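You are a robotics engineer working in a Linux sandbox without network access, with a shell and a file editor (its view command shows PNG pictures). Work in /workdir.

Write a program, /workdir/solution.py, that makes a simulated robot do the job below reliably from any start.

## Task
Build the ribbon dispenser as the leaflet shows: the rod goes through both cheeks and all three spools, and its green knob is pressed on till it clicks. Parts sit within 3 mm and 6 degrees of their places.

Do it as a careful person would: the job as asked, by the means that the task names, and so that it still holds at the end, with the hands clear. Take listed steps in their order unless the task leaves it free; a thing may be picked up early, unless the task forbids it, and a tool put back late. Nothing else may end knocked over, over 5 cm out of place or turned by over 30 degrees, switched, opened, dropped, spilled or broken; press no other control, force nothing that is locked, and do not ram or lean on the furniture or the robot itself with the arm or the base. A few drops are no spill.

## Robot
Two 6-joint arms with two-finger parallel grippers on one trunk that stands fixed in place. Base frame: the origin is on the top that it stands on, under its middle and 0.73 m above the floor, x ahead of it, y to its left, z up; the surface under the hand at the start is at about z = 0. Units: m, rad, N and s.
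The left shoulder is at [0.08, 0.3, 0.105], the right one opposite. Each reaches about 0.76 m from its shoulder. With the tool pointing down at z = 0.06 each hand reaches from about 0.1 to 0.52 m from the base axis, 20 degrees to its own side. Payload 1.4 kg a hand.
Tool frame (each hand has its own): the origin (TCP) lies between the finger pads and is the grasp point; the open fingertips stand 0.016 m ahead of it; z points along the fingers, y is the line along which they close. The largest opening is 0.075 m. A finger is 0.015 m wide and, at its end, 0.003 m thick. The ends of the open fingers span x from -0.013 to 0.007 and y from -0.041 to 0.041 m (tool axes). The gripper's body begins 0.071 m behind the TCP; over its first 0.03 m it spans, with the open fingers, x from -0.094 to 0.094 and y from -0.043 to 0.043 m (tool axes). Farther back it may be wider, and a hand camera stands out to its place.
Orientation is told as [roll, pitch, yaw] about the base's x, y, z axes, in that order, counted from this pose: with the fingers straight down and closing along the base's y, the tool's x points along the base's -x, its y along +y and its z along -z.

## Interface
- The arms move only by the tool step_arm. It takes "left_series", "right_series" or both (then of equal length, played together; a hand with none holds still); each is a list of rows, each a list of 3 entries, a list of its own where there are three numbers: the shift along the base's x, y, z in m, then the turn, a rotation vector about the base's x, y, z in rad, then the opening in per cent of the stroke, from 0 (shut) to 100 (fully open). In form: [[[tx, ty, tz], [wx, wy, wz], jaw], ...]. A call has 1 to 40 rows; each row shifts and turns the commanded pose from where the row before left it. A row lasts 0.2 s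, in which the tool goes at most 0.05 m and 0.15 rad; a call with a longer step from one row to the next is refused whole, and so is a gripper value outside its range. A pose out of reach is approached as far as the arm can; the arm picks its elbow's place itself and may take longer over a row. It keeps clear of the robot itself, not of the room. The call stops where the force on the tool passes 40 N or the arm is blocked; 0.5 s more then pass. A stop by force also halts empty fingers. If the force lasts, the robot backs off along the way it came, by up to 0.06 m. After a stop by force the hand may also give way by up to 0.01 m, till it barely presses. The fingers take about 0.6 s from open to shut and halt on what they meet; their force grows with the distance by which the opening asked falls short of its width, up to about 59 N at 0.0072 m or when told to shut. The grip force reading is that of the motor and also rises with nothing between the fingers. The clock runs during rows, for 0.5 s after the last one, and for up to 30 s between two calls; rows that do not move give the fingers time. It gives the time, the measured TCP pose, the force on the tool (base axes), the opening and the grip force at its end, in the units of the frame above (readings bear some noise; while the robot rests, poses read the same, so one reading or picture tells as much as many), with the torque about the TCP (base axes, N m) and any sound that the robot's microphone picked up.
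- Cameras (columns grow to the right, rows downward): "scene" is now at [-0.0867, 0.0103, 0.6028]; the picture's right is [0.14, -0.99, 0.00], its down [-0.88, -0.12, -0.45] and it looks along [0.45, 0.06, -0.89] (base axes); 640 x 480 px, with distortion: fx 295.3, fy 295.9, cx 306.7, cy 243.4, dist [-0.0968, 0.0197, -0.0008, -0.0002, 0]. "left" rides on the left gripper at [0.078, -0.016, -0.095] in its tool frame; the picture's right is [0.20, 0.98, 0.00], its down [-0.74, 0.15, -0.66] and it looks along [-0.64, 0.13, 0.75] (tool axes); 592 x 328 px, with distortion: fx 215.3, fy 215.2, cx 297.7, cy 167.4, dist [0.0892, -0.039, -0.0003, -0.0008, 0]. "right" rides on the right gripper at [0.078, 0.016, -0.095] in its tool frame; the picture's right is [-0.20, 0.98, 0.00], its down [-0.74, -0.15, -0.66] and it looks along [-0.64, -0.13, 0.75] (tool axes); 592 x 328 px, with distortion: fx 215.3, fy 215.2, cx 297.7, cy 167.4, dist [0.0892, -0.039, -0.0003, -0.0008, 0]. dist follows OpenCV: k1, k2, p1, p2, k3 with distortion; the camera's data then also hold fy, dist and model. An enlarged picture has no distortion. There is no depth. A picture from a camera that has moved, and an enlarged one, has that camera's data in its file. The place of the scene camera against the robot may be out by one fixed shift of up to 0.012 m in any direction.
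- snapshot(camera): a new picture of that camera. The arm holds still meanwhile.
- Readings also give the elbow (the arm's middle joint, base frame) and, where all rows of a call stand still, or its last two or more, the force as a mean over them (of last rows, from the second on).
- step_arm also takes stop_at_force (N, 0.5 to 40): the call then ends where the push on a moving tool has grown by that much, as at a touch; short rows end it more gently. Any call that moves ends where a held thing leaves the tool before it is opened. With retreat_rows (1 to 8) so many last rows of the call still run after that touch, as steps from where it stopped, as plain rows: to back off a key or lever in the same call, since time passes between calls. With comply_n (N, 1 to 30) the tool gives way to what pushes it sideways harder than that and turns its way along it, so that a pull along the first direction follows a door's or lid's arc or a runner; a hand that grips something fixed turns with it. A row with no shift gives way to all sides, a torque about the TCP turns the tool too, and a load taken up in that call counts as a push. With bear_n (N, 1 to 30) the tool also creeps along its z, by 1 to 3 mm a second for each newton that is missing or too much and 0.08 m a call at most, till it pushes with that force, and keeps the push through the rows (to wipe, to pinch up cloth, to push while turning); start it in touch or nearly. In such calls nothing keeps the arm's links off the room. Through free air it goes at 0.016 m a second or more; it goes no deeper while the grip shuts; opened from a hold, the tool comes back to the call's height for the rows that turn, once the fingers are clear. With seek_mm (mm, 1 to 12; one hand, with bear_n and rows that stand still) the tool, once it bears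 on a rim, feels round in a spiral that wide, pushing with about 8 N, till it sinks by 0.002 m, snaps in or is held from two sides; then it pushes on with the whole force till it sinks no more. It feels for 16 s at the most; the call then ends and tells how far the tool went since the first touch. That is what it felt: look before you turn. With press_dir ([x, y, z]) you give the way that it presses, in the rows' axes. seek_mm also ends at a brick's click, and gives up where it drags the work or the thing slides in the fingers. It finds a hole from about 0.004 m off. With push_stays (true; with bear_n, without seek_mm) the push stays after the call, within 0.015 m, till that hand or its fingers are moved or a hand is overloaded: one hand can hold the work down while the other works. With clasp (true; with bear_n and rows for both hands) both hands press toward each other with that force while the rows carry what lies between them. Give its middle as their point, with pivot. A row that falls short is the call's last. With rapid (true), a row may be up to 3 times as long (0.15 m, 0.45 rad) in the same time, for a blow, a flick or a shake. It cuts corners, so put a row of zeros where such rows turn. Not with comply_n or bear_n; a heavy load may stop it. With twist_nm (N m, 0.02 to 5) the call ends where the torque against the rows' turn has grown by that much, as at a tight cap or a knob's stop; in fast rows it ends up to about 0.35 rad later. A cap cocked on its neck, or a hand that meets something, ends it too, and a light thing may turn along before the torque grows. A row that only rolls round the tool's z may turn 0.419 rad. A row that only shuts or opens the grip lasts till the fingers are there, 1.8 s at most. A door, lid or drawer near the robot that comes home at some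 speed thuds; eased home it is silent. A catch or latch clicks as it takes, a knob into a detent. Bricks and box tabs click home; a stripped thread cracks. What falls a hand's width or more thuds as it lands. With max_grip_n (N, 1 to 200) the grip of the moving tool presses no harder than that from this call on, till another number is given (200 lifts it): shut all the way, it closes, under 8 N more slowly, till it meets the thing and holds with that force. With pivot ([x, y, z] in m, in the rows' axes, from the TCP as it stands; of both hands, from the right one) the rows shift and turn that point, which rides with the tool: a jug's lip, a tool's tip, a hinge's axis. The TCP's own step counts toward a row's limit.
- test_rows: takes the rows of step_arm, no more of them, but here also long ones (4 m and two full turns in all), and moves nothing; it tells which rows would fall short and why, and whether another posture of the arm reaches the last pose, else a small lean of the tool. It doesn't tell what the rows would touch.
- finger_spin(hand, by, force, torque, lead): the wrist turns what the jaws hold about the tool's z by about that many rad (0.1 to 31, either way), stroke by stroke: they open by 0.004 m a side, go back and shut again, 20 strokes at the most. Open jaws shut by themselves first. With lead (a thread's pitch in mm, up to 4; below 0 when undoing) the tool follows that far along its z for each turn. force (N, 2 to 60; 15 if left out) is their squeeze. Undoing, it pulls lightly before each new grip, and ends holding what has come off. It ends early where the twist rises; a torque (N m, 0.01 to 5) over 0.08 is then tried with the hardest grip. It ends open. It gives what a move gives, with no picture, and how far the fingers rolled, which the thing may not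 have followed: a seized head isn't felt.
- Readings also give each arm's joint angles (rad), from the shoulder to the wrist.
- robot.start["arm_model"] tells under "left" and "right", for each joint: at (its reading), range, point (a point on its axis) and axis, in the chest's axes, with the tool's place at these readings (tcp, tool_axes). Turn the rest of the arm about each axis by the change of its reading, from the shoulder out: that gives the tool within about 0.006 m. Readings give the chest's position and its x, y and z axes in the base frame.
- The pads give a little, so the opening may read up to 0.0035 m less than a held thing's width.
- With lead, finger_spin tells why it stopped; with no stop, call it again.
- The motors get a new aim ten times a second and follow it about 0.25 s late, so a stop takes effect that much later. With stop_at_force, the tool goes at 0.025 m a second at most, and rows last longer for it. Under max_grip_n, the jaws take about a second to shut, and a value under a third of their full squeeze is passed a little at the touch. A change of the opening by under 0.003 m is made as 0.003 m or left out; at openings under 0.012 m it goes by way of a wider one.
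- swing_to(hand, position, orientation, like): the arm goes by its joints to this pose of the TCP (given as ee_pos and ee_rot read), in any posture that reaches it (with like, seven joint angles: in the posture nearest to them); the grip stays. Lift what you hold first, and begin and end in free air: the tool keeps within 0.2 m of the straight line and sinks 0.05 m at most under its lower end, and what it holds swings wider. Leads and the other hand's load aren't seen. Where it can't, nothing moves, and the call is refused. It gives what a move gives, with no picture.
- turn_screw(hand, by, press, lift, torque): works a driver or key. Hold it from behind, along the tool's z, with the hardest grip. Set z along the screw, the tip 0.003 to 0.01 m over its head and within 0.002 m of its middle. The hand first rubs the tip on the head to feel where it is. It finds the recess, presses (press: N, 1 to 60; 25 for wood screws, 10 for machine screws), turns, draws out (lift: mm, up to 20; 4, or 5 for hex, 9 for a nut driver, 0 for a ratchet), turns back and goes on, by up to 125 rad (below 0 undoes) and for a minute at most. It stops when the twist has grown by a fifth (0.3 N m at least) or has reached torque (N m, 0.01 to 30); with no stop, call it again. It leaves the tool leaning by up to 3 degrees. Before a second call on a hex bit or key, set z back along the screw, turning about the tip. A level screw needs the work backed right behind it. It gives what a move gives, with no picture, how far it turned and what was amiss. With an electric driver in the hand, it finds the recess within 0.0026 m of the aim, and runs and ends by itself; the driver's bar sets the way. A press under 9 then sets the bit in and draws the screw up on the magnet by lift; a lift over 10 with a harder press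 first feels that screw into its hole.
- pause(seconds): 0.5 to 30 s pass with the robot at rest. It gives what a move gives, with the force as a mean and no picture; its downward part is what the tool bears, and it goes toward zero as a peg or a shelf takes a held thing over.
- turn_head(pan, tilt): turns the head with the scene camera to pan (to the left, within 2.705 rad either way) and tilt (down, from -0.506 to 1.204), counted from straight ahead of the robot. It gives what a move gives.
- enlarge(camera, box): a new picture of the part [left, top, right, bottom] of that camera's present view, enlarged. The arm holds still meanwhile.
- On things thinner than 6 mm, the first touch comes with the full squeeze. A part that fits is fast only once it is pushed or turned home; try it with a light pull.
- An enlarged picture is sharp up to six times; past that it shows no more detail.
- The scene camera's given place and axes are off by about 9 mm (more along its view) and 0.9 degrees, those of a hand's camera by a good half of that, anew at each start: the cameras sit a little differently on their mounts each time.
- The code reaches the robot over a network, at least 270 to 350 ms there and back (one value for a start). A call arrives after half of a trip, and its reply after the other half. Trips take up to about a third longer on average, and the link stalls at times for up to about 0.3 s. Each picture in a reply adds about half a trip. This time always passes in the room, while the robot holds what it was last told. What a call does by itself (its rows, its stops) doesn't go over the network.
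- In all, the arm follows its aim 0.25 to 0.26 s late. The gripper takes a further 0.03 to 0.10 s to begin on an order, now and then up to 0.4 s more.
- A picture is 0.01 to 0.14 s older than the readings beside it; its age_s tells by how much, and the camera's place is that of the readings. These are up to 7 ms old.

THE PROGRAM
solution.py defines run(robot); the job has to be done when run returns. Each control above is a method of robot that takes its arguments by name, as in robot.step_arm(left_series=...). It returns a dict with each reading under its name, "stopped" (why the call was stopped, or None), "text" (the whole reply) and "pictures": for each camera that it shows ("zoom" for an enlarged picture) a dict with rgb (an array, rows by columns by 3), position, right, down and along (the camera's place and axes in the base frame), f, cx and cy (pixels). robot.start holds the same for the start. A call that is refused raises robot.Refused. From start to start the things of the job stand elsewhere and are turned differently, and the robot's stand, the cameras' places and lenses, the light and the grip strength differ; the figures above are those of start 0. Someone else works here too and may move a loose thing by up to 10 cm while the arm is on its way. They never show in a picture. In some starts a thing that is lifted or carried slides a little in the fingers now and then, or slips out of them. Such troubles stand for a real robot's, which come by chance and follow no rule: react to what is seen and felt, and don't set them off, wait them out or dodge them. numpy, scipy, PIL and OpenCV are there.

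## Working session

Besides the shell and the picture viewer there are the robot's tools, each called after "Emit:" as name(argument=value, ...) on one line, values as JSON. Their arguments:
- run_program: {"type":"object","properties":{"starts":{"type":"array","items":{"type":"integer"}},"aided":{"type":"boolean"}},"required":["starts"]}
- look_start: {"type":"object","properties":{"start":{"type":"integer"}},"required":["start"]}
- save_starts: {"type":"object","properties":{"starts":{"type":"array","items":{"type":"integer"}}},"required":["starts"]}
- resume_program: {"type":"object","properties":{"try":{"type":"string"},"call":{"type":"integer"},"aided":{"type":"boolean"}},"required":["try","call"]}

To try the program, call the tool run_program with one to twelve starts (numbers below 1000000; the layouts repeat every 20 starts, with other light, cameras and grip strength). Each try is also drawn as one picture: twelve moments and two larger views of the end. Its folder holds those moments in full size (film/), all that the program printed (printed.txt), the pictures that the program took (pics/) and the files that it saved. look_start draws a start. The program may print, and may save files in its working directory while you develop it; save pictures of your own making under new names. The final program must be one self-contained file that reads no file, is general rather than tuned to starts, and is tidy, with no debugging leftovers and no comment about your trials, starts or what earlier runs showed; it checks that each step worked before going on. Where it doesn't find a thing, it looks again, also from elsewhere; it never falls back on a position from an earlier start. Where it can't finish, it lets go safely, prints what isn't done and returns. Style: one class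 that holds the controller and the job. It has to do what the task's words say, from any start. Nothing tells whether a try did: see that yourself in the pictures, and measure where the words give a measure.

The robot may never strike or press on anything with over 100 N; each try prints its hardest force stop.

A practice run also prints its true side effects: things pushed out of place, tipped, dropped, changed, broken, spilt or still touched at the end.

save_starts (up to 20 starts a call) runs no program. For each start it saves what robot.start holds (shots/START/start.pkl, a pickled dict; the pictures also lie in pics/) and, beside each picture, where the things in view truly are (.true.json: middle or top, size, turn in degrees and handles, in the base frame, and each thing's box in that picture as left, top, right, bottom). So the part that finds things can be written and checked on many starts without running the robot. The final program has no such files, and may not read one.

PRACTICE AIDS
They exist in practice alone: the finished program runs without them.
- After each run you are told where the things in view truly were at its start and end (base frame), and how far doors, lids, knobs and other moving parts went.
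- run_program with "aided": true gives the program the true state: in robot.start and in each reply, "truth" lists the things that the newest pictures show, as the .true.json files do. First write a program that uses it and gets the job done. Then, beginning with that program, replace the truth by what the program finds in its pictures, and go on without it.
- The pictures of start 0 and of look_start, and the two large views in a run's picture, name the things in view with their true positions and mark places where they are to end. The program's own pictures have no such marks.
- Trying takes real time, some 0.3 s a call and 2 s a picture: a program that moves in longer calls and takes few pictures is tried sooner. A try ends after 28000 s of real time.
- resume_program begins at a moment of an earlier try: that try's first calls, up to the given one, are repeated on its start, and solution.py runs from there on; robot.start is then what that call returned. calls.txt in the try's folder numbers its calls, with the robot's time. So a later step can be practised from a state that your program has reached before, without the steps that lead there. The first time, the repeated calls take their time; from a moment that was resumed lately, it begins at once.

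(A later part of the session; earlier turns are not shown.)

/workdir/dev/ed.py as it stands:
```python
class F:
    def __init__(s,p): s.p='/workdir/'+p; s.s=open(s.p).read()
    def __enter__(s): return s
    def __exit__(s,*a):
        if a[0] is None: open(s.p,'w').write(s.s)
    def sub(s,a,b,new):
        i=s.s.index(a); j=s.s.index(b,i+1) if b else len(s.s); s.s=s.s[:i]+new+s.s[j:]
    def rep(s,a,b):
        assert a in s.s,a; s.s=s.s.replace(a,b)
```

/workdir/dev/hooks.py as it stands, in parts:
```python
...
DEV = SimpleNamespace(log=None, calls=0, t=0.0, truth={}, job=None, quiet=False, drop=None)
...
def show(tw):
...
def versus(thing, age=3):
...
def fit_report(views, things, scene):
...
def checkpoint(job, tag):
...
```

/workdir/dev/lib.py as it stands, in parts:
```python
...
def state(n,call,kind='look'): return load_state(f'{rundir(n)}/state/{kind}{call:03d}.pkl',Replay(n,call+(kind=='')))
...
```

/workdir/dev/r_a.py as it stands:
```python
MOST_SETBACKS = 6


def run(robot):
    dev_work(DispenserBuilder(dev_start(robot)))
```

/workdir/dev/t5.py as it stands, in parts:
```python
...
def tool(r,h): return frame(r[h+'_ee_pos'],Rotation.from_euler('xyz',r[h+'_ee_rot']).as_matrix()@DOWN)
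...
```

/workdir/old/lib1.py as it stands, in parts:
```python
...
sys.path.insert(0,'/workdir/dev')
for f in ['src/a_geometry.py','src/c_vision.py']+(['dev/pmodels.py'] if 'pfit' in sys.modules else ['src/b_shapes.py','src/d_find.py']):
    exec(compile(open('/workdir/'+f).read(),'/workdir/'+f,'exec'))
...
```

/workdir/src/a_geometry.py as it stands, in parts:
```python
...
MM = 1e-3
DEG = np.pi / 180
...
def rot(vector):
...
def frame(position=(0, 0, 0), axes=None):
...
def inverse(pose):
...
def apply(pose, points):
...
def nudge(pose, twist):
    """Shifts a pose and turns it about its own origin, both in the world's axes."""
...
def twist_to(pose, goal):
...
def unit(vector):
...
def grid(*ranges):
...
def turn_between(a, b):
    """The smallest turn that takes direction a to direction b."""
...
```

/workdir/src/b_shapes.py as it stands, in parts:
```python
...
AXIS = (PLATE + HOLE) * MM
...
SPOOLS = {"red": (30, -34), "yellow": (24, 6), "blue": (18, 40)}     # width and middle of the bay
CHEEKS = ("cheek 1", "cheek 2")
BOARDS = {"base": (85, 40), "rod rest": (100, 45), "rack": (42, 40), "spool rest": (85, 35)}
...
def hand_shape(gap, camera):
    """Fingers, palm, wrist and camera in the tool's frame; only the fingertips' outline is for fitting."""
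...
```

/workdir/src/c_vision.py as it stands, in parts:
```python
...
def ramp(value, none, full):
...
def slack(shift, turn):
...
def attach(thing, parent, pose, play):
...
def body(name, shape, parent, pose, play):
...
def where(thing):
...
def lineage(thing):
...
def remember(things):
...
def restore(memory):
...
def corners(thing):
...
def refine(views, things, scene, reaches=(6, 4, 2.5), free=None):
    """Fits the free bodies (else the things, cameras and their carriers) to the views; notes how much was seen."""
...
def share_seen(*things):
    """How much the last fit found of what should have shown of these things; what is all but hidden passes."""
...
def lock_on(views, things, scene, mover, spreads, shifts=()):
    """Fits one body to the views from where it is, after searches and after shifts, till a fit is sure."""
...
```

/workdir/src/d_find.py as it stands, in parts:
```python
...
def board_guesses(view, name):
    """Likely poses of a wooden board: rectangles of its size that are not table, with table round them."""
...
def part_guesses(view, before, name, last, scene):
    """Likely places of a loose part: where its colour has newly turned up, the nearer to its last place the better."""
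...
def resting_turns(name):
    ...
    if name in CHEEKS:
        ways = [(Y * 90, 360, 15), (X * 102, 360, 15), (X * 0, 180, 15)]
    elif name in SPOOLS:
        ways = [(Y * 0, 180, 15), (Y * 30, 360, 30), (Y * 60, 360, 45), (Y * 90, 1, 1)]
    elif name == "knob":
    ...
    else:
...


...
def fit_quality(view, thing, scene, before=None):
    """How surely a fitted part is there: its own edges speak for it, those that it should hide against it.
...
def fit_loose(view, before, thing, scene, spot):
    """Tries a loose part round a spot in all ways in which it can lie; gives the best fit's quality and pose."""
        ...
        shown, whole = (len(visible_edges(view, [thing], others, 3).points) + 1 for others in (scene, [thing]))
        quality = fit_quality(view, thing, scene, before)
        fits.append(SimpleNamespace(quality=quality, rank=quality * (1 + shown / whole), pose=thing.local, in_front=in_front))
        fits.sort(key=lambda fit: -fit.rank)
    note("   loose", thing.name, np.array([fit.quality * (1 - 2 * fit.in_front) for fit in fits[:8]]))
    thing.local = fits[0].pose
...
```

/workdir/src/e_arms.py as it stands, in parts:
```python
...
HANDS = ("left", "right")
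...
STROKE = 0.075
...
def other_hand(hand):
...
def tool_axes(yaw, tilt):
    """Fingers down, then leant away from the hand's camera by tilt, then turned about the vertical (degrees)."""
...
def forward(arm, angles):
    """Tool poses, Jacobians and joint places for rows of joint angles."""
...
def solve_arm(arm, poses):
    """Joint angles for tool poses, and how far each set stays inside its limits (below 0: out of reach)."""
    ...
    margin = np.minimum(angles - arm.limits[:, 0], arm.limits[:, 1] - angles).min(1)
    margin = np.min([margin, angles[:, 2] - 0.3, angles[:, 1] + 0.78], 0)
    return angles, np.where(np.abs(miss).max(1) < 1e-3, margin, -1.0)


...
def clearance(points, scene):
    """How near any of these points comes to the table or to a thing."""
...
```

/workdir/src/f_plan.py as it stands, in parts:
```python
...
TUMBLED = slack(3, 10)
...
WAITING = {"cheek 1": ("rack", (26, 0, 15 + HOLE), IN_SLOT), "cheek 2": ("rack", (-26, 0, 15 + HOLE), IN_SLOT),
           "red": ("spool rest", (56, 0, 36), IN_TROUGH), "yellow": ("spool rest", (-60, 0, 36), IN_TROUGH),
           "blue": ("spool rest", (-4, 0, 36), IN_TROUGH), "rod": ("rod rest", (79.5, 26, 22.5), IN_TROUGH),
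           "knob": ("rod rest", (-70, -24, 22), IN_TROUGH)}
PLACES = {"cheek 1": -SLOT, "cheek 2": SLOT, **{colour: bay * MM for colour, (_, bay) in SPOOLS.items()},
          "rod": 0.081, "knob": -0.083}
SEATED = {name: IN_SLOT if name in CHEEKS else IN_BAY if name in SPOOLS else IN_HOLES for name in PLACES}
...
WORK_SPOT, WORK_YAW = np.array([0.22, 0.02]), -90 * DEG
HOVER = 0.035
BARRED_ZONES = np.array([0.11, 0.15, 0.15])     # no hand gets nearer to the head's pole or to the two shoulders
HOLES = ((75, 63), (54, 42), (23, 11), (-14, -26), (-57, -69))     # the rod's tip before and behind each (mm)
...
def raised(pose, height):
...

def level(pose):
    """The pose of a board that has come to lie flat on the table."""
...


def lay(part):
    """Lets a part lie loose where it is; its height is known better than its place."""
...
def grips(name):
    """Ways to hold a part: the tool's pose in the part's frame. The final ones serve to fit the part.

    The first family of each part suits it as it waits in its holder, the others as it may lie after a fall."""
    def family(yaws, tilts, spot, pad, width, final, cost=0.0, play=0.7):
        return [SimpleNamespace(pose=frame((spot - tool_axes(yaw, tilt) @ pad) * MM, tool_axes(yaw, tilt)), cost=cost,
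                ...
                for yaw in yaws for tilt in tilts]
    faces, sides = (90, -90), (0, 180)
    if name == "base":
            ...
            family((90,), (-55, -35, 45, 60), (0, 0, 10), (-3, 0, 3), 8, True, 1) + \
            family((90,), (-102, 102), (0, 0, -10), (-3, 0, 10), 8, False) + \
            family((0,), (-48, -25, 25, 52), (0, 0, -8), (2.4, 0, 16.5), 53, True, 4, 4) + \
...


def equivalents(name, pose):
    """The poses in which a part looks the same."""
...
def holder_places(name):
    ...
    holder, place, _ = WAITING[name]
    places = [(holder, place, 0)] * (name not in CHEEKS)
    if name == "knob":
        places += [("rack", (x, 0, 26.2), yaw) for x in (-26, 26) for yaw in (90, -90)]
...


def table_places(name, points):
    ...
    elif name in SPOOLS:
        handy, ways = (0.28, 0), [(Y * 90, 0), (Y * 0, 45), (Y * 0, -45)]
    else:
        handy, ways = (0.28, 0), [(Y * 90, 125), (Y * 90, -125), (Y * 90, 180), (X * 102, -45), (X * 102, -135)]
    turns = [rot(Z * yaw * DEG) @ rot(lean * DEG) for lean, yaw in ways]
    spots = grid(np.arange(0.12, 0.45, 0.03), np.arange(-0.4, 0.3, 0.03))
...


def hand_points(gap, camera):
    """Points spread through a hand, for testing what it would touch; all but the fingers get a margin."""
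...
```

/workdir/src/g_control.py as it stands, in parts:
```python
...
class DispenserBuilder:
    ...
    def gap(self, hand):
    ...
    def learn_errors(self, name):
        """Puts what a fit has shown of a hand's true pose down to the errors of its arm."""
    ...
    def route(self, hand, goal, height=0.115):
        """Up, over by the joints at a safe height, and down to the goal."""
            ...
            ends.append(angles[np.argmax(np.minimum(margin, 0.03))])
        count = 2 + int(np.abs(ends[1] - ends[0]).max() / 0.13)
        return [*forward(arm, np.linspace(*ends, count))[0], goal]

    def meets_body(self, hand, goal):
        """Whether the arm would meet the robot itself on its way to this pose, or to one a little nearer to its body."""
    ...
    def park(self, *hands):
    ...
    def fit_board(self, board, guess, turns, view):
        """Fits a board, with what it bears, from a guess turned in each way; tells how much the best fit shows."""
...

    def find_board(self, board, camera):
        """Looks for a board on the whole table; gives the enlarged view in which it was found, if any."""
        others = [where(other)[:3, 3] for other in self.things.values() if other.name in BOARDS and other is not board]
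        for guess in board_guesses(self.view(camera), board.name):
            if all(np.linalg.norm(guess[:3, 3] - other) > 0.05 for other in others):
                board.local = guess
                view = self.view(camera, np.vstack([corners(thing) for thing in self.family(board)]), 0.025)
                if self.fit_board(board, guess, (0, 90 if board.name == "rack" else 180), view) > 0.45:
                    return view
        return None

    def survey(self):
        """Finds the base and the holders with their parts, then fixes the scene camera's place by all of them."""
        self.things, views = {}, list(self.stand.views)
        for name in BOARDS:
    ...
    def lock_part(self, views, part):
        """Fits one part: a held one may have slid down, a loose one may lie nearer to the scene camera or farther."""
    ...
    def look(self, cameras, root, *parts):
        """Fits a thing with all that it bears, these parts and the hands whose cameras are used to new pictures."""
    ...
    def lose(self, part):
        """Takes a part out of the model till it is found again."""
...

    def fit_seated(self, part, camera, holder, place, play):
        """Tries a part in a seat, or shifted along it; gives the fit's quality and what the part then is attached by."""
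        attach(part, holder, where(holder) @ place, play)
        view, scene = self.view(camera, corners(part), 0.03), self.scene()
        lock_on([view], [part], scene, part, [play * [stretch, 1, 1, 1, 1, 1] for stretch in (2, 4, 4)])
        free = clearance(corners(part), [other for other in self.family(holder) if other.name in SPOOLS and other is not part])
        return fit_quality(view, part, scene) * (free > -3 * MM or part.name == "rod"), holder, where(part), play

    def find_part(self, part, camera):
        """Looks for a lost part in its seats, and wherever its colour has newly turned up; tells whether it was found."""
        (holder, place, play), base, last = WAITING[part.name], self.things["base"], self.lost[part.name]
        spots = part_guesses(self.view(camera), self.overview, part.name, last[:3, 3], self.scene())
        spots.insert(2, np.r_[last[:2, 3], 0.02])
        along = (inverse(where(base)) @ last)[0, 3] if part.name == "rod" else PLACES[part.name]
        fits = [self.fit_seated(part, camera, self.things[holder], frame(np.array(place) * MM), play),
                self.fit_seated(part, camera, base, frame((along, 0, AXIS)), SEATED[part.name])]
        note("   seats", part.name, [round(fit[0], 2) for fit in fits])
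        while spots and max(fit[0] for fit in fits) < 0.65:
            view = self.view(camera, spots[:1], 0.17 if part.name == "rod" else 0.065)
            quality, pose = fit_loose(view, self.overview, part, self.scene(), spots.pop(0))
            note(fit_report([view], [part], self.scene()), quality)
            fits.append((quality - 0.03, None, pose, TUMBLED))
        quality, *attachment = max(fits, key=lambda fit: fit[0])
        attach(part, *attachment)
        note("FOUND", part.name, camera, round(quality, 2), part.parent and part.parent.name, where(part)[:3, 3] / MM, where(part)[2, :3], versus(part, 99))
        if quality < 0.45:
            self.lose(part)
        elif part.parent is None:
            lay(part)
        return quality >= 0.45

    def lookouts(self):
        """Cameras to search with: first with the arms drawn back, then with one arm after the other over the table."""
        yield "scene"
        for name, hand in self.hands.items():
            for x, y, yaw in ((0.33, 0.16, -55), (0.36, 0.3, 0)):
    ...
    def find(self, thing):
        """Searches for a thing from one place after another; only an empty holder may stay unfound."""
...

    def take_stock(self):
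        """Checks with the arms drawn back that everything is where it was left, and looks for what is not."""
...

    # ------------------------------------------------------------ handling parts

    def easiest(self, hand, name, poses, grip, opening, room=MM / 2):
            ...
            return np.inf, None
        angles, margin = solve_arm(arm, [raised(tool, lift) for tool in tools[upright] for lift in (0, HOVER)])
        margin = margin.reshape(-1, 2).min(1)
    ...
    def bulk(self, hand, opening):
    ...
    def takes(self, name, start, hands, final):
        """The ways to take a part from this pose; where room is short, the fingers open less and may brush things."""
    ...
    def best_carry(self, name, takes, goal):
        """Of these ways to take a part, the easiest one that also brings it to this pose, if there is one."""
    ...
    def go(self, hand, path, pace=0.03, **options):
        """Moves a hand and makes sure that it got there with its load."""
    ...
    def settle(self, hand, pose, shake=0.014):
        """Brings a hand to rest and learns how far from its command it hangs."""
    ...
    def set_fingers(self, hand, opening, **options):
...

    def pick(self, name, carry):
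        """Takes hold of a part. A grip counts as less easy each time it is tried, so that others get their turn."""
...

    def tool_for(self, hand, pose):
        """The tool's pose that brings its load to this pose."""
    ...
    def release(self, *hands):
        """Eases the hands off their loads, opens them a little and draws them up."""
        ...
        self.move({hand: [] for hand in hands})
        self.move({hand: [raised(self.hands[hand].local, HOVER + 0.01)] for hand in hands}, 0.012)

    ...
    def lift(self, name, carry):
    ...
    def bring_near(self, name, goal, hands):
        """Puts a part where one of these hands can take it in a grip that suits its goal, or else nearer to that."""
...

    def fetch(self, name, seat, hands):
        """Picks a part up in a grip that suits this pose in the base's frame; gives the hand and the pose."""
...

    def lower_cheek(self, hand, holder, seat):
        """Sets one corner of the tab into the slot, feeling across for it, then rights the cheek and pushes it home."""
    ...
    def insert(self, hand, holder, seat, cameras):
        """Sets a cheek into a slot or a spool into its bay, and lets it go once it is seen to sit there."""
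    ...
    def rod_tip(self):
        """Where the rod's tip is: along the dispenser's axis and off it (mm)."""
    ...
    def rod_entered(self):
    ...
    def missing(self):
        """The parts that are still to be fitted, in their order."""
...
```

View /workdir/my/a.png

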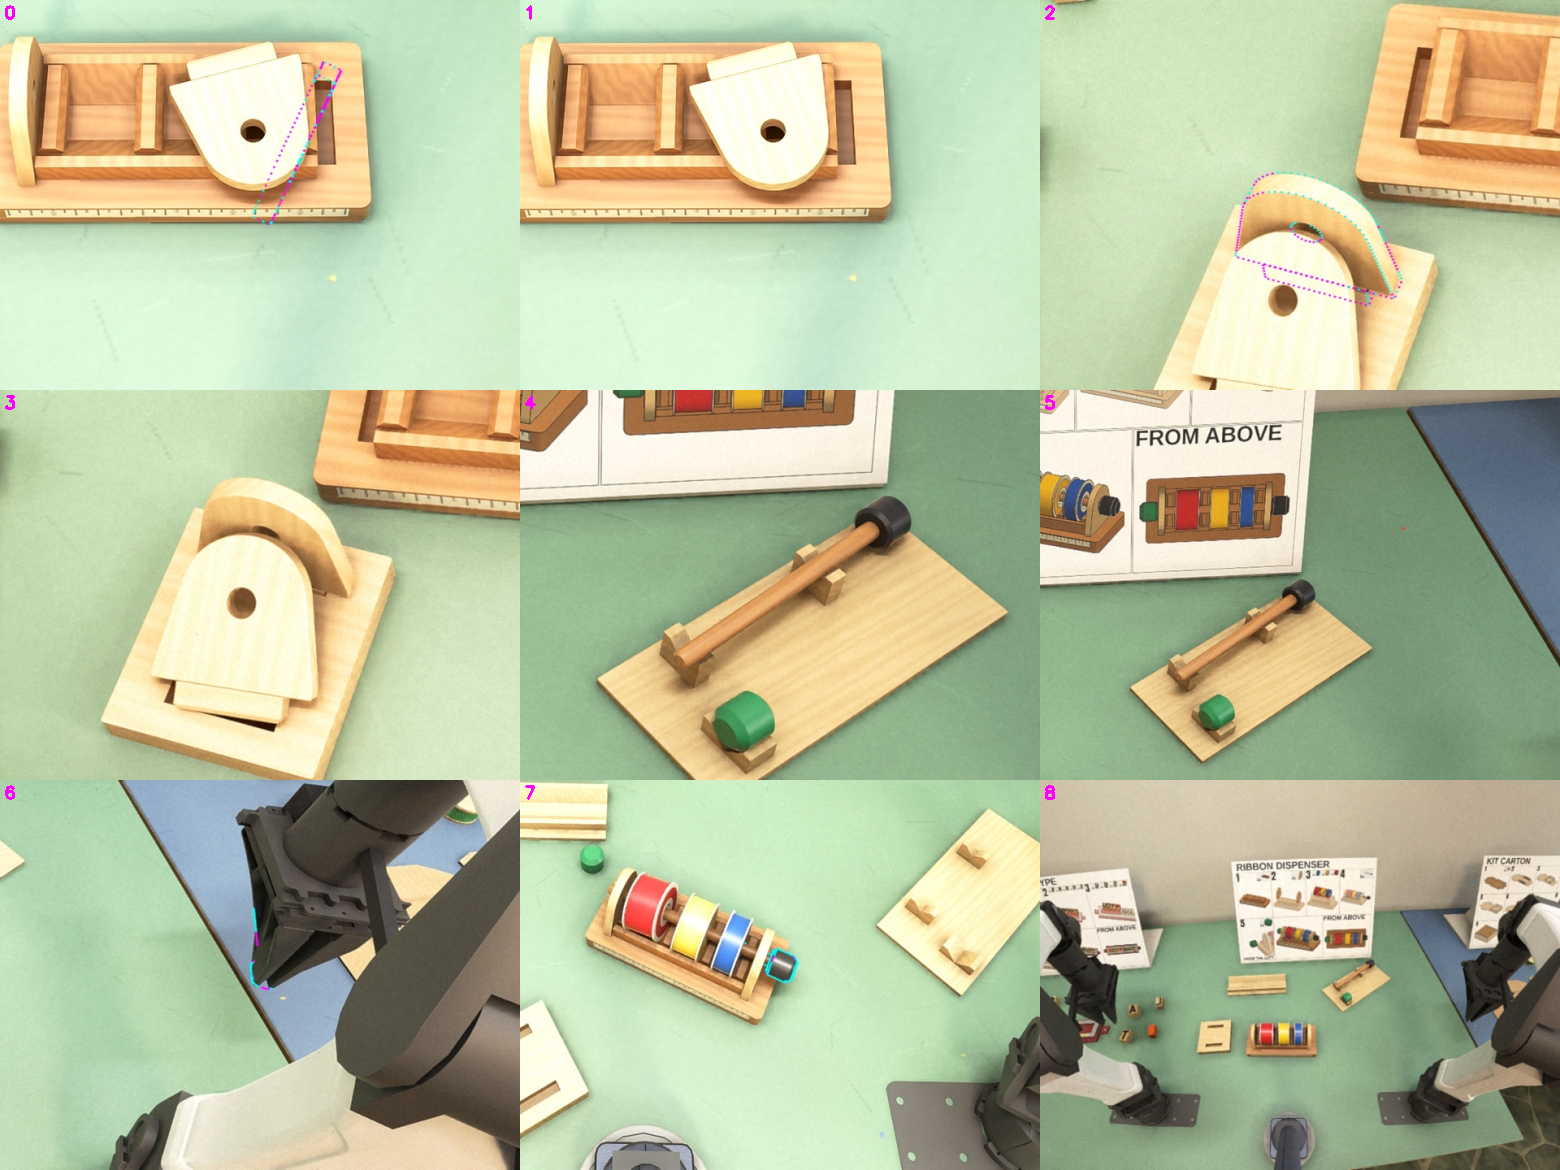

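```bash
cd /workdir; PYTHONPATH=dev python3 - <<'E'
from ed import F
with F('src/d_find.py') as f:
    f.rep('''        quality = fit_quality(view, thing, scene, before)
        fits.append(SimpleNamespace(quality=quality, rank=quality * (1 + shown / whole), pose=thing.local, in_front=in_front))
        fits.sort(key=lambda fit: -fit.rank)
''','''        quality = fit_quality(view, thing, scene, before) * (shown / whole) ** 0.5
        fits.append(SimpleNamespace(quality=quality, pose=thing.local, in_front=in_front))
        fits.sort(key=lambda fit: -fit.quality)
''')
with F('src/e_arms.py') as f:
    f.rep("angles[:, 2] - 0.3,","angles[:, 2] - 0.38,")
with F('src/f_plan.py') as f:
    f.rep('''def level(pose):''','''def backed(tool, distance):
    """A tool's pose drawn back from a part: in free air along its fingers, else upward between their planes."""
    way = -tool[:3, 2] if tool[2, 3] > 0.11 else unit(Z - tool[2, 1] * tool[:3, 1])
    return nudge(tool, np.r_[distance * way, 0, 0, 0])


def level(pose):''')
    f.rep('''HOVER = 0.035
''','''MEETING_SPOT = np.array([0.29, 0.0, 0.17])
HOVER = 0.035
''')
    f.sub('    def family(yaws','    faces, sides','''    def family(yaws, tilts, spot, pad, width, final, cost=0.0, play=0.7, rolls=(0,)):
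        turns = [tool_axes(yaw, tilt) for yaw in yaws for tilt in tilts]
        return [SimpleNamespace(pose=frame(axes=rot(X * roll * DEG)) @ frame((spot - axes @ pad) * MM, axes), cost=cost,
                                width=width * MM, final=final, play=play, tilt=35 * (final and name in ("rod", "knob")))
                for roll in rolls for axes in turns]
''')
    f.sub('''            family((90,), (-102, 102)''','''    if name in SPOOLS:''','''            family((90,), (-102, -140), (0, -14, -20), (-3, 0, 5), 8, False) + \\
            family((90,), (102, 140), (0, 14, -20), (-3, 0, 5), 8, False) + \\
            family((90,), (180,), (0, 0, -26), (-3, 0, 5), 8, False) + \\
            family((0,), (-90, -110), (0, 0, -36.5), (6, 0, 13.2), 40, False, 0, 3) + \\
            family((0,), (-65,), (0, 0, -37.5), (6, 0, 13.7), 40, False, 0, 3) + \\
            family((0,), (115,), (0, 0, -37.5), (1, 0, 15.8), 40, False, 0.5, 3) + \\
            family((0,), (-90, 90), (0, 9.2, 0), (1, 0, 13.2), 65.5, False, 1, 3, (-45, -90, -135)) + \\
            family((0,), (-65, 115), (0, 9.2, 0), (3, 0, 15), 65.5, False, 1, 3, (-45, -90, -135))
''')
    f.sub('''    elif name in SPOOLS:
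        handy, ways''','''    turns = [rot(Z * yaw''','''    else:
        handy, ways = (0.28, 0), [(Y * 90, 0), (Y * 0, 45), (Y * 0, -45)]
''')
    f.rep("    places = [(holder, place, 0)] * (name not in CHEEKS)\n","    places = [(holder, place, 0)]\n")
    f.rep('''def hand_points(gap, camera):''','''def meetings(side):
    """Poses in which the hand of this side may hold a part out to the other one."""
    return np.array([frame(MEETING_SPOT, tool_axes(-side * yaw, tilt) @ rot(Z * roll * DEG))
                     for yaw, tilt, roll in grid((20, 50, 80, 110), (10, 30, 50, 70), range(-150, 151, 30))])


def hand_points(gap, camera):''')
with F('src/g_control.py') as f:
    f.rep('''        count = 2 + int(np.abs(ends[1] - ends[0]).max() / 0.13)
        return [*forward(arm, np.linspace(*ends, count))[0], goal]
''','''        way = forward(arm, np.linspace(*ends, 2 + int(np.abs(ends[1] - ends[0]).max() / 0.13)))[0]
        lowest = np.array([apply(pose, self.bulk(hand, STROKE))[:, 2].min() for pose in way])
        floor = np.minimum(np.linspace(way[0, 2, 3], way[-1, 2, 3], len(way)), height) - 0.02
        return [*map(raised, way, np.maximum(floor - lowest, 0)), goal]
''')
    f.sub('    def find_board(self','    def survey(self)','''    def find_board(self, board, camera):
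        """Looks for a board on the whole table; gives the enlarged view in which it fits best, if any does."""
        others = [where(other)[:3, 3] for other in self.things.values() if other.name in BOARDS and other is not board]
        fits, family = [(0.45, None, [])], self.family(board)
        for guess in board_guesses(self.view(camera), board.name) + [board.local] * (self.overview is not None):
            if max(fit[0] for fit in fits) < 0.6 and all(np.linalg.norm(guess[:3, 3] - other) > 0.05 for other in others):
                board.local = guess
                view = self.view(camera, np.vstack([corners(thing) for thing in family]), 0.025)
                fits.append((self.fit_board(board, guess, (0, 90 if board.name == "rack" else 180), view), view, remember(family)))
        _, view, found = max(fits, key=lambda fit: fit[0])
        restore(found)
        return view

''')
    f.sub('    def fit_seated(self','    def lookouts(self)','''    def fit_seated(self, part, camera, holder, place, play):
        """Tries a part in a seat, or shifted along it; gives the fit's quality and what the part then is attached by."""
        attach(part, holder, where(holder) @ place, play)
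        view, scene = self.view(camera, corners(part), 0.03), self.scene()
        lock_on([view], [part], scene, part, [play * [stretch, 1, 1, 1, 1, 1] for stretch in (2, 4, 4)] + [3 * play] * 2)
        free = clearance(corners(part), [other for other in self.family(holder) if other.name in SPOOLS and other is not part])
        quality = fit_quality(view, part, scene) * (free > -3 * MM or part.name == "rod")
        if np.abs(part.local - place)[1:3, 3].max() < 3 * MM and part.local[0, 0] > np.cos(6 * DEG):
            return quality + 0.1, holder, where(part), play
        return quality, None, where(part), play

    def find_part(self, part, camera):
        """Looks for a lost part in its seats, and wherever its colour has newly turned up; tells whether it was found."""
        (holder, place, play), base, last = WAITING[part.name], self.things["base"], self.lost[part.name]
        spots = part_guesses(self.view(camera), self.overview, part.name, last[:3, 3], self.scene())
        spots.insert(2, np.r_[last[:2, 3], 0.02])
        along = (inverse(where(base)) @ last)[0, 3] if part.name == "rod" else PLACES[part.name]
        fits = [self.fit_seated(part, camera, self.things[holder], frame(np.array(place) * MM), play),
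                self.fit_seated(part, camera, base, frame((along, 0, AXIS)), SEATED[part.name])]
        note("   seats", part.name, np.array([fit[0] for fit in fits]))
        while spots and max(fit[0] for fit in fits) < 0.62:
            view = self.view(camera, spots[:1], 0.17 if part.name == "rod" else 0.065)
            quality, pose = fit_loose(view, self.overview, part, self.scene(), spots.pop(0))
            note(fit_report([view], [part], self.scene()), quality)
            fits.append((quality, None, pose, TUMBLED))
        quality, *attachment = max(fits, key=lambda fit: fit[0])
        attach(part, *attachment)
        note("FOUND", part.name, camera, round(quality, 2), part.parent and part.parent.name, where(part)[:3, 3] / MM, where(part)[2, :3], versus(part, 99))
        if quality < 0.42:
            self.lose(part)
        elif part.parent is None:
            lay(part)
        return quality >= 0.42

''')
    f.sub('    def take_stock(self)','    # ------------------------------------------------------------ handling','''    def strays(self):
        """The things that are not seen where they were left, those to be looked for first at the front."""
        roots, shares = [thing for thing in self.things.values() if thing.parent is None and thing.name not in self.lost], {}
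        for root in roots:
            try:
                self.look(["scene"], root)
                shares[root.name] = max(root.seen, share_seen(*self.family(root)))
            except RuntimeError:
                shares[root.name] = 0.0
        names = [name for name in BOARDS if shares[name] < 0.6] + list(self.lost)
        for name in reversed(PLACES):
            threaded = name not in ("rod", "knob") and self.rod_entered() and self.rod_tip()[0] * MM < PLACES[name]
            if not threaded and (shares.get(name, 1) < 0.5 or share_seen(self.things[name]) < 0.35):
                names.append(name)
        return names

    def take_stock(self):
        """Checks with the arms drawn back that everything is where it was left, and looks for what is not."""
        self.park(*HANDS)
        sought = []
        while strays := [name for name in self.strays() if name not in sought]:
            sought.append(strays[0])
            if strays[0] in PLACES:
                self.lose(self.things[strays[0]])
            self.find(self.things[strays[0]])
        if all(self.things[name].parent is not None for name in PLACES):
            self.overview = self.view("scene")

''')
    f.rep("[raised(tool, lift) for tool in tools[upright] for lift in (0, HOVER)]","[backed(tool, lift) for tool in tools[upright] for lift in (0, HOVER)]")
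    f.sub('    def pick(self','    def tool_for(self','''    def grasp(self, name, carry):
        """Shuts the fingers on a part, which they centre and square between them."""
        thing, hand, grip = self.things[name], self.hands[carry.hand], carry.grip
        self.set_fingers(carry.hand, 0, max_grip_n=200 if name in ("rod", "knob") else 40)
        if abs(self.gap(carry.hand) - grip.width + MM) > 4 * MM:
            raise RuntimeError(f"the fingers missed the {name}")
        hand.load, hand.grip, hand.source = thing, grip, (thing.parent, thing.local @ carry.turn)
        held = inverse(hand.local) @ where(thing) @ carry.turn
        held = frame(axes=turn_between((held @ grip.pose)[:3, 1], Y)) @ held
        held[1, 3] -= (held @ grip.pose)[1, 3]
        closing = np.abs(grip.pose[:3, 1]) > 0.5
        turn = np.where(closing, 2 if name == "knob" else 5, grip.play) * [name in (*CHEEKS, "base"), 1, 1]
        attach(thing, hand, hand.local @ held, slack(np.where(closing, 0.5, 3), turn))

    def pick(self, name, carry):
        """Takes hold of a part. A grip counts as less easy each time it is tried, so that others get their turn."""
        thing, hand, grip = self.things[name], self.hands[carry.hand], carry.grip
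        root, above = lineage(thing)[-1], 6 * MM * (name == "knob")
        landmark = min([root] + [self.things[board] for board in BOARDS], key=lambda other: np.linalg.norm(
            twist_to(root.local, other.local)[:3]) + 0.16 * (other.name not in BOARDS))

        def aim(distance):
            return backed(where(thing) @ carry.turn @ grip.pose, distance)

        hand.opening, grip.cost = STROKE, grip.cost + 0.4
        self.go(carry.hand, self.route(carry.hand, aim(HOVER + 0.015)), 0.04)
        self.settle(carry.hand, aim(HOVER + 0.015))
        self.look(["scene", carry.hand], landmark, *[thing] * (thing is not landmark))
        hand.opening = carry.opening
        self.go(carry.hand, [aim(HOVER), aim(above)], 0.006)
        self.look([carry.hand], root)
        self.go(carry.hand, [aim(above)], 0.006, shake=0.009)
        if above:
            self.set_fingers(carry.hand, grip.width + 3 * MM)
        while above > -6 * MM and (excess := twist_to(aim(0), hand.local)[2]) > 1.5 * MM:
            above -= excess
            self.go(carry.hand, [aim(above)], 0.002)
        note("   grasp", name, show(twist_to(aim(0), hand.local)), above / MM)
        self.grasp(name, carry)

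''')
    f.rep("[raised(self.hands[hand].local, HOVER + 0.01)] for hand in hands}","[backed(self.hands[hand].local, HOVER + 0.01)] for hand in hands}")
    f.sub('    def fetch(self','    def lower_cheek(self','''    def best_pass(self, name, goal):
        """The easiest way to lift a part with one hand and pass it to the other in a grip that suits its goal."""
        passes = []
        for hand, giver in self.hands.items():
            taker, tools = self.hands[other_hand(hand)], meetings(giver.side)
            margins = solve_arm(giver.arm, tools)[1]
            tools, margins = tools[margins > 0.2], margins[margins > 0.2]
            onwards = [SimpleNamespace(**{**vars(onward), "turn": turn}) for turn in equivalents(name, frame())
                       for onward in self.takes(name, goal, [other_hand(hand)], True)]
            for take in self.takes(name, where(self.things[name]), [hand], False):
                fingers = body(hand, hand_shape(take.grip.width + 0.008, self.cameras[hand].local), None, frame(Z), None)
                for onward in onwards:
                    between = inverse(take.grip.pose) @ onward.turn @ onward.grip.pose
                    room = clearance(apply(frame(Z) @ between, self.bulk(onward.hand, onward.opening)), [fingers])
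                    if room > 3 * MM:
                        margin = np.minimum(margins, solve_arm(taker.arm, tools @ between)[1])
                        facing = np.minimum(-tools[:, 1, 2] * giver.side, (tools @ between)[:, 1, 2] * giver.side)
                        cost = 4 * ramp(margin, 0.6, 0) ** 2 + 100 * (margin < 0.15) - 3 * facing + 2 * ramp(room, 0.015, 0)
                        passes.append((cost.min() + take.cost + 2 * onward.cost, take, onward, tools[cost.argmin()]))
                        note("   pass", hand, [g is take.grip for g in self.grips[name]].index(True), [g is onward.grip for g in self.grips[name]].index(True), np.array([passes[-1][0], take.cost, onward.cost, room / MM, margin[cost.argmin()], facing[cost.argmin()]])) if DEV.log is None else 0
        for _, take, onward, meeting in sorted(passes, key=lambda way: way[0]):
            if not self.meets_body(take.hand, take.start @ take.grip.pose):
                return take, onward, meeting
        raise RuntimeError(f"the {name} is out of reach")

    def look_across(self, giver, taker):
        """Fits a part in the giving hand, and the taking hand to both, by the cameras of the two hands."""
        part, hand, scene = self.hands[giver].load, self.hands[taker], self.scene()
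        views = [self.view(camera, corners(part), 0.03) for camera in (giver, taker)]
        self.lock_part(views[:1], part)
        if share_seen(part) < 0.35:
            raise RuntimeError(f"the {part.name} is not seen in the hand")
        lock_on(views[1:], [part, self.hands[giver]], scene, hand, [hand.slack / 2, hand.slack] * 3)
        refine(views, [part, *self.hands.values()], scene, (4, 3, 2.5), [part, hand])
        note(fit_report(views, [part, *self.hands.values()], scene))
        self.learn_errors(taker)

    def pass_over(self, name, goal):
        """Lifts a fallen part and takes it over with the other hand; gives that hand and the part's goal."""
        take, onward, meeting = self.best_pass(name, goal)
        taker, base = self.hands[onward.hand], self.things["base"]

        def aim(distance):
            return backed(where(self.things[name]) @ onward.turn @ onward.grip.pose, distance)

        self.lift(name, take)
        self.go(take.hand, self.route(take.hand, meeting, 0.14))
        self.settle(take.hand, meeting)
        checkpoint(self, "held out")
        taker.opening = onward.grip.width + 0.026
        self.go(onward.hand, self.route(onward.hand, aim(0.09)))
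        for distance in (0.06, 0.035):
            self.settle(onward.hand, aim(distance))
            self.look_across(take.hand, onward.hand)
        self.go(onward.hand, [aim(0.035), aim(0)], 0.005, shake=0.009)
        self.grasp(name, onward)
        taker.source = base, inverse(where(base)) @ onward.start
        self.release(take.hand)
        self.go(onward.hand, [backed(taker.local, 0.05)], 0.01)
        self.park(take.hand)
        return onward.hand, onward.start

    def fetch(self, name, seat, hands):
        """Picks a part up in a grip that suits this pose in the base's frame; gives the hand and the pose."""
        base = self.things["base"]
        for _ in range(3):
            carry = self.best_carry(name, self.takes(name, where(self.things[name]), hands, True), where(base) @ seat)
            if carry:
                seat = inverse(where(base)) @ carry.goal
                self.lift(name, carry)
                return carry.hand, seat
            if name in CHEEKS:
                return self.pass_over(name, seat)
            self.bring_near(name, where(base) @ seat, hands)
        raise RuntimeError(f"the {name} cannot be taken in a grip that suits its place")

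''')
    f.rep('''    def pass_over(self, name, goal):
        """Lifts a fallen part and takes it over with the other hand; gives that hand and the part's goal."""
        take, onward, meeting = self.best_pass(name, goal)
        taker, base = self.hands[onward.hand], self.things["base"]
''','''    def pass_over(self, name, seat):
        """Lifts a fallen part and takes it over with the other hand; gives that hand and the pose for its seat."""
        base = self.things["base"]
        take, onward, meeting = self.best_pass(name, where(base) @ seat)
        taker, seat = self.hands[onward.hand], inverse(where(base)) @ onward.start
''')
    f.rep("        taker.source = base, inverse(where(base)) @ onward.start\n","        taker.source = base, seat\n")
    f.rep("        return onward.hand, onward.start\n","        return onward.hand, seat\n")
E
python3 dev/build.py dev/r_a.py; grep -n "CHECKPOINT" runs/035_start110/log.txt runs/035_start115/log.txt | head -12
cat > dev/t54.py <<'E'
from lib import *
for a in sys.argv[1:]:
    n,c=a.split(':'); j=state(n,int(c),''); j.grips={k:grips(k) for k in j.grips}; j.meets_body=lambda *a:False
    name=j.missing()[0]; t0=time.time(); P=[]
    def note(*a): P.append(a)
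    take,on,m=j.best_pass(name,where(j.things['base'])@frame((PLACES[name],0,AXIS)))
    for p in sorted(P,key=lambda p:p[4][0])[::max(len(P)//14,1)]: print(*p)
    print(name,take.hand,m,'\n',m@inverse(take.grip.pose)@on.turn@on.grip.pose,time.time()-t0)
for i,g in enumerate(grips('cheek 1')): print(i,g.pose[:3,3]/MM,g.pose[:3,2],g.pose[:3,1], round(clearance(apply(frame(Z)@g.pose,j.bulk('left',g.width+.001)),[body('c',j.shapes['cheek 1'],None,frame(Z),None)])/MM,1))
E
```

```text
2170 lines
runs/035_start110/log.txt:37:[37 53] CHECKPOINT cheek 1
runs/035_start110/log.txt:57:[49 84] CHECKPOINT trouble
runs/035_start110/log.txt:76:[62 91] CHECKPOINT cheek 1
runs/035_start110/log.txt:91:[71 122] CHECKPOINT trouble
runs/035_start110/log.txt:106:[81 135] CHECKPOINT cheek 1
runs/035_start110/log.txt:128:[183 192] CHECKPOINT trouble
runs/035_start110/log.txt:143:[193 204] CHECKPOINT cheek 1
runs/035_start110/log.txt:159:[213 233] CHECKPOINT trouble
runs/035_start110/log.txt:174:[223 244] CHECKPOINT cheek 1
runs/035_start110/log.txt:236:[283 329] CHECKPOINT trouble
runs/035_start110/log.txt:251:[293 339] CHECKPOINT cheek 1
runs/035_start110/log.txt:270:[303 365] CHECKPOINT trouble
```

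```bash
cd /workdir && ls && wc -l src/*.py && ls dev && ls bak
```

```text
bak
bench
dev
my
old
pics
runs
shots
solution.py
src
start0
   129 src/a_geometry.py
   107 src/b_shapes.py
   342 src/c_vision.py
   151 src/d_find.py
    83 src/e_arms.py
   169 src/f_plan.py
  1000 src/g_control.py
  1981 total
__pycache__
bench.py
bench_make.py
build.py
bv.py
ctl.py
ed.py
hooks.py
kin.py
l.sh
lib.py
mont.py
pfit.py
picmap.py
pmodels.py
r_a.py
r_b.py
r_c.py
r_d.py
r_drop.py
r_probe.py
r_survey.py
rod.sh
s.sh
seq.py
t1.py
t10.py
t11.py
t12.py
t13.py
t14.py
t2.py
t20.py
t21.py
t22.py
t23.py
t24.py
t25.py
t3.py
t30.py
t31.py
t32.py
t4.py
t40.py
t41.py
t42.py
t43.py
t44.py
t45.py
t46.py
t5.py
t50.py
t51.py
t52.py
t53.py
t54.py
t6.py
t7.py
t8.py
t9.py
v.py
final_ctx9_start.py
src_ctx6_start
src_ctx7_start
src_ctx8_start
src_ctx9_start
src_run034
```

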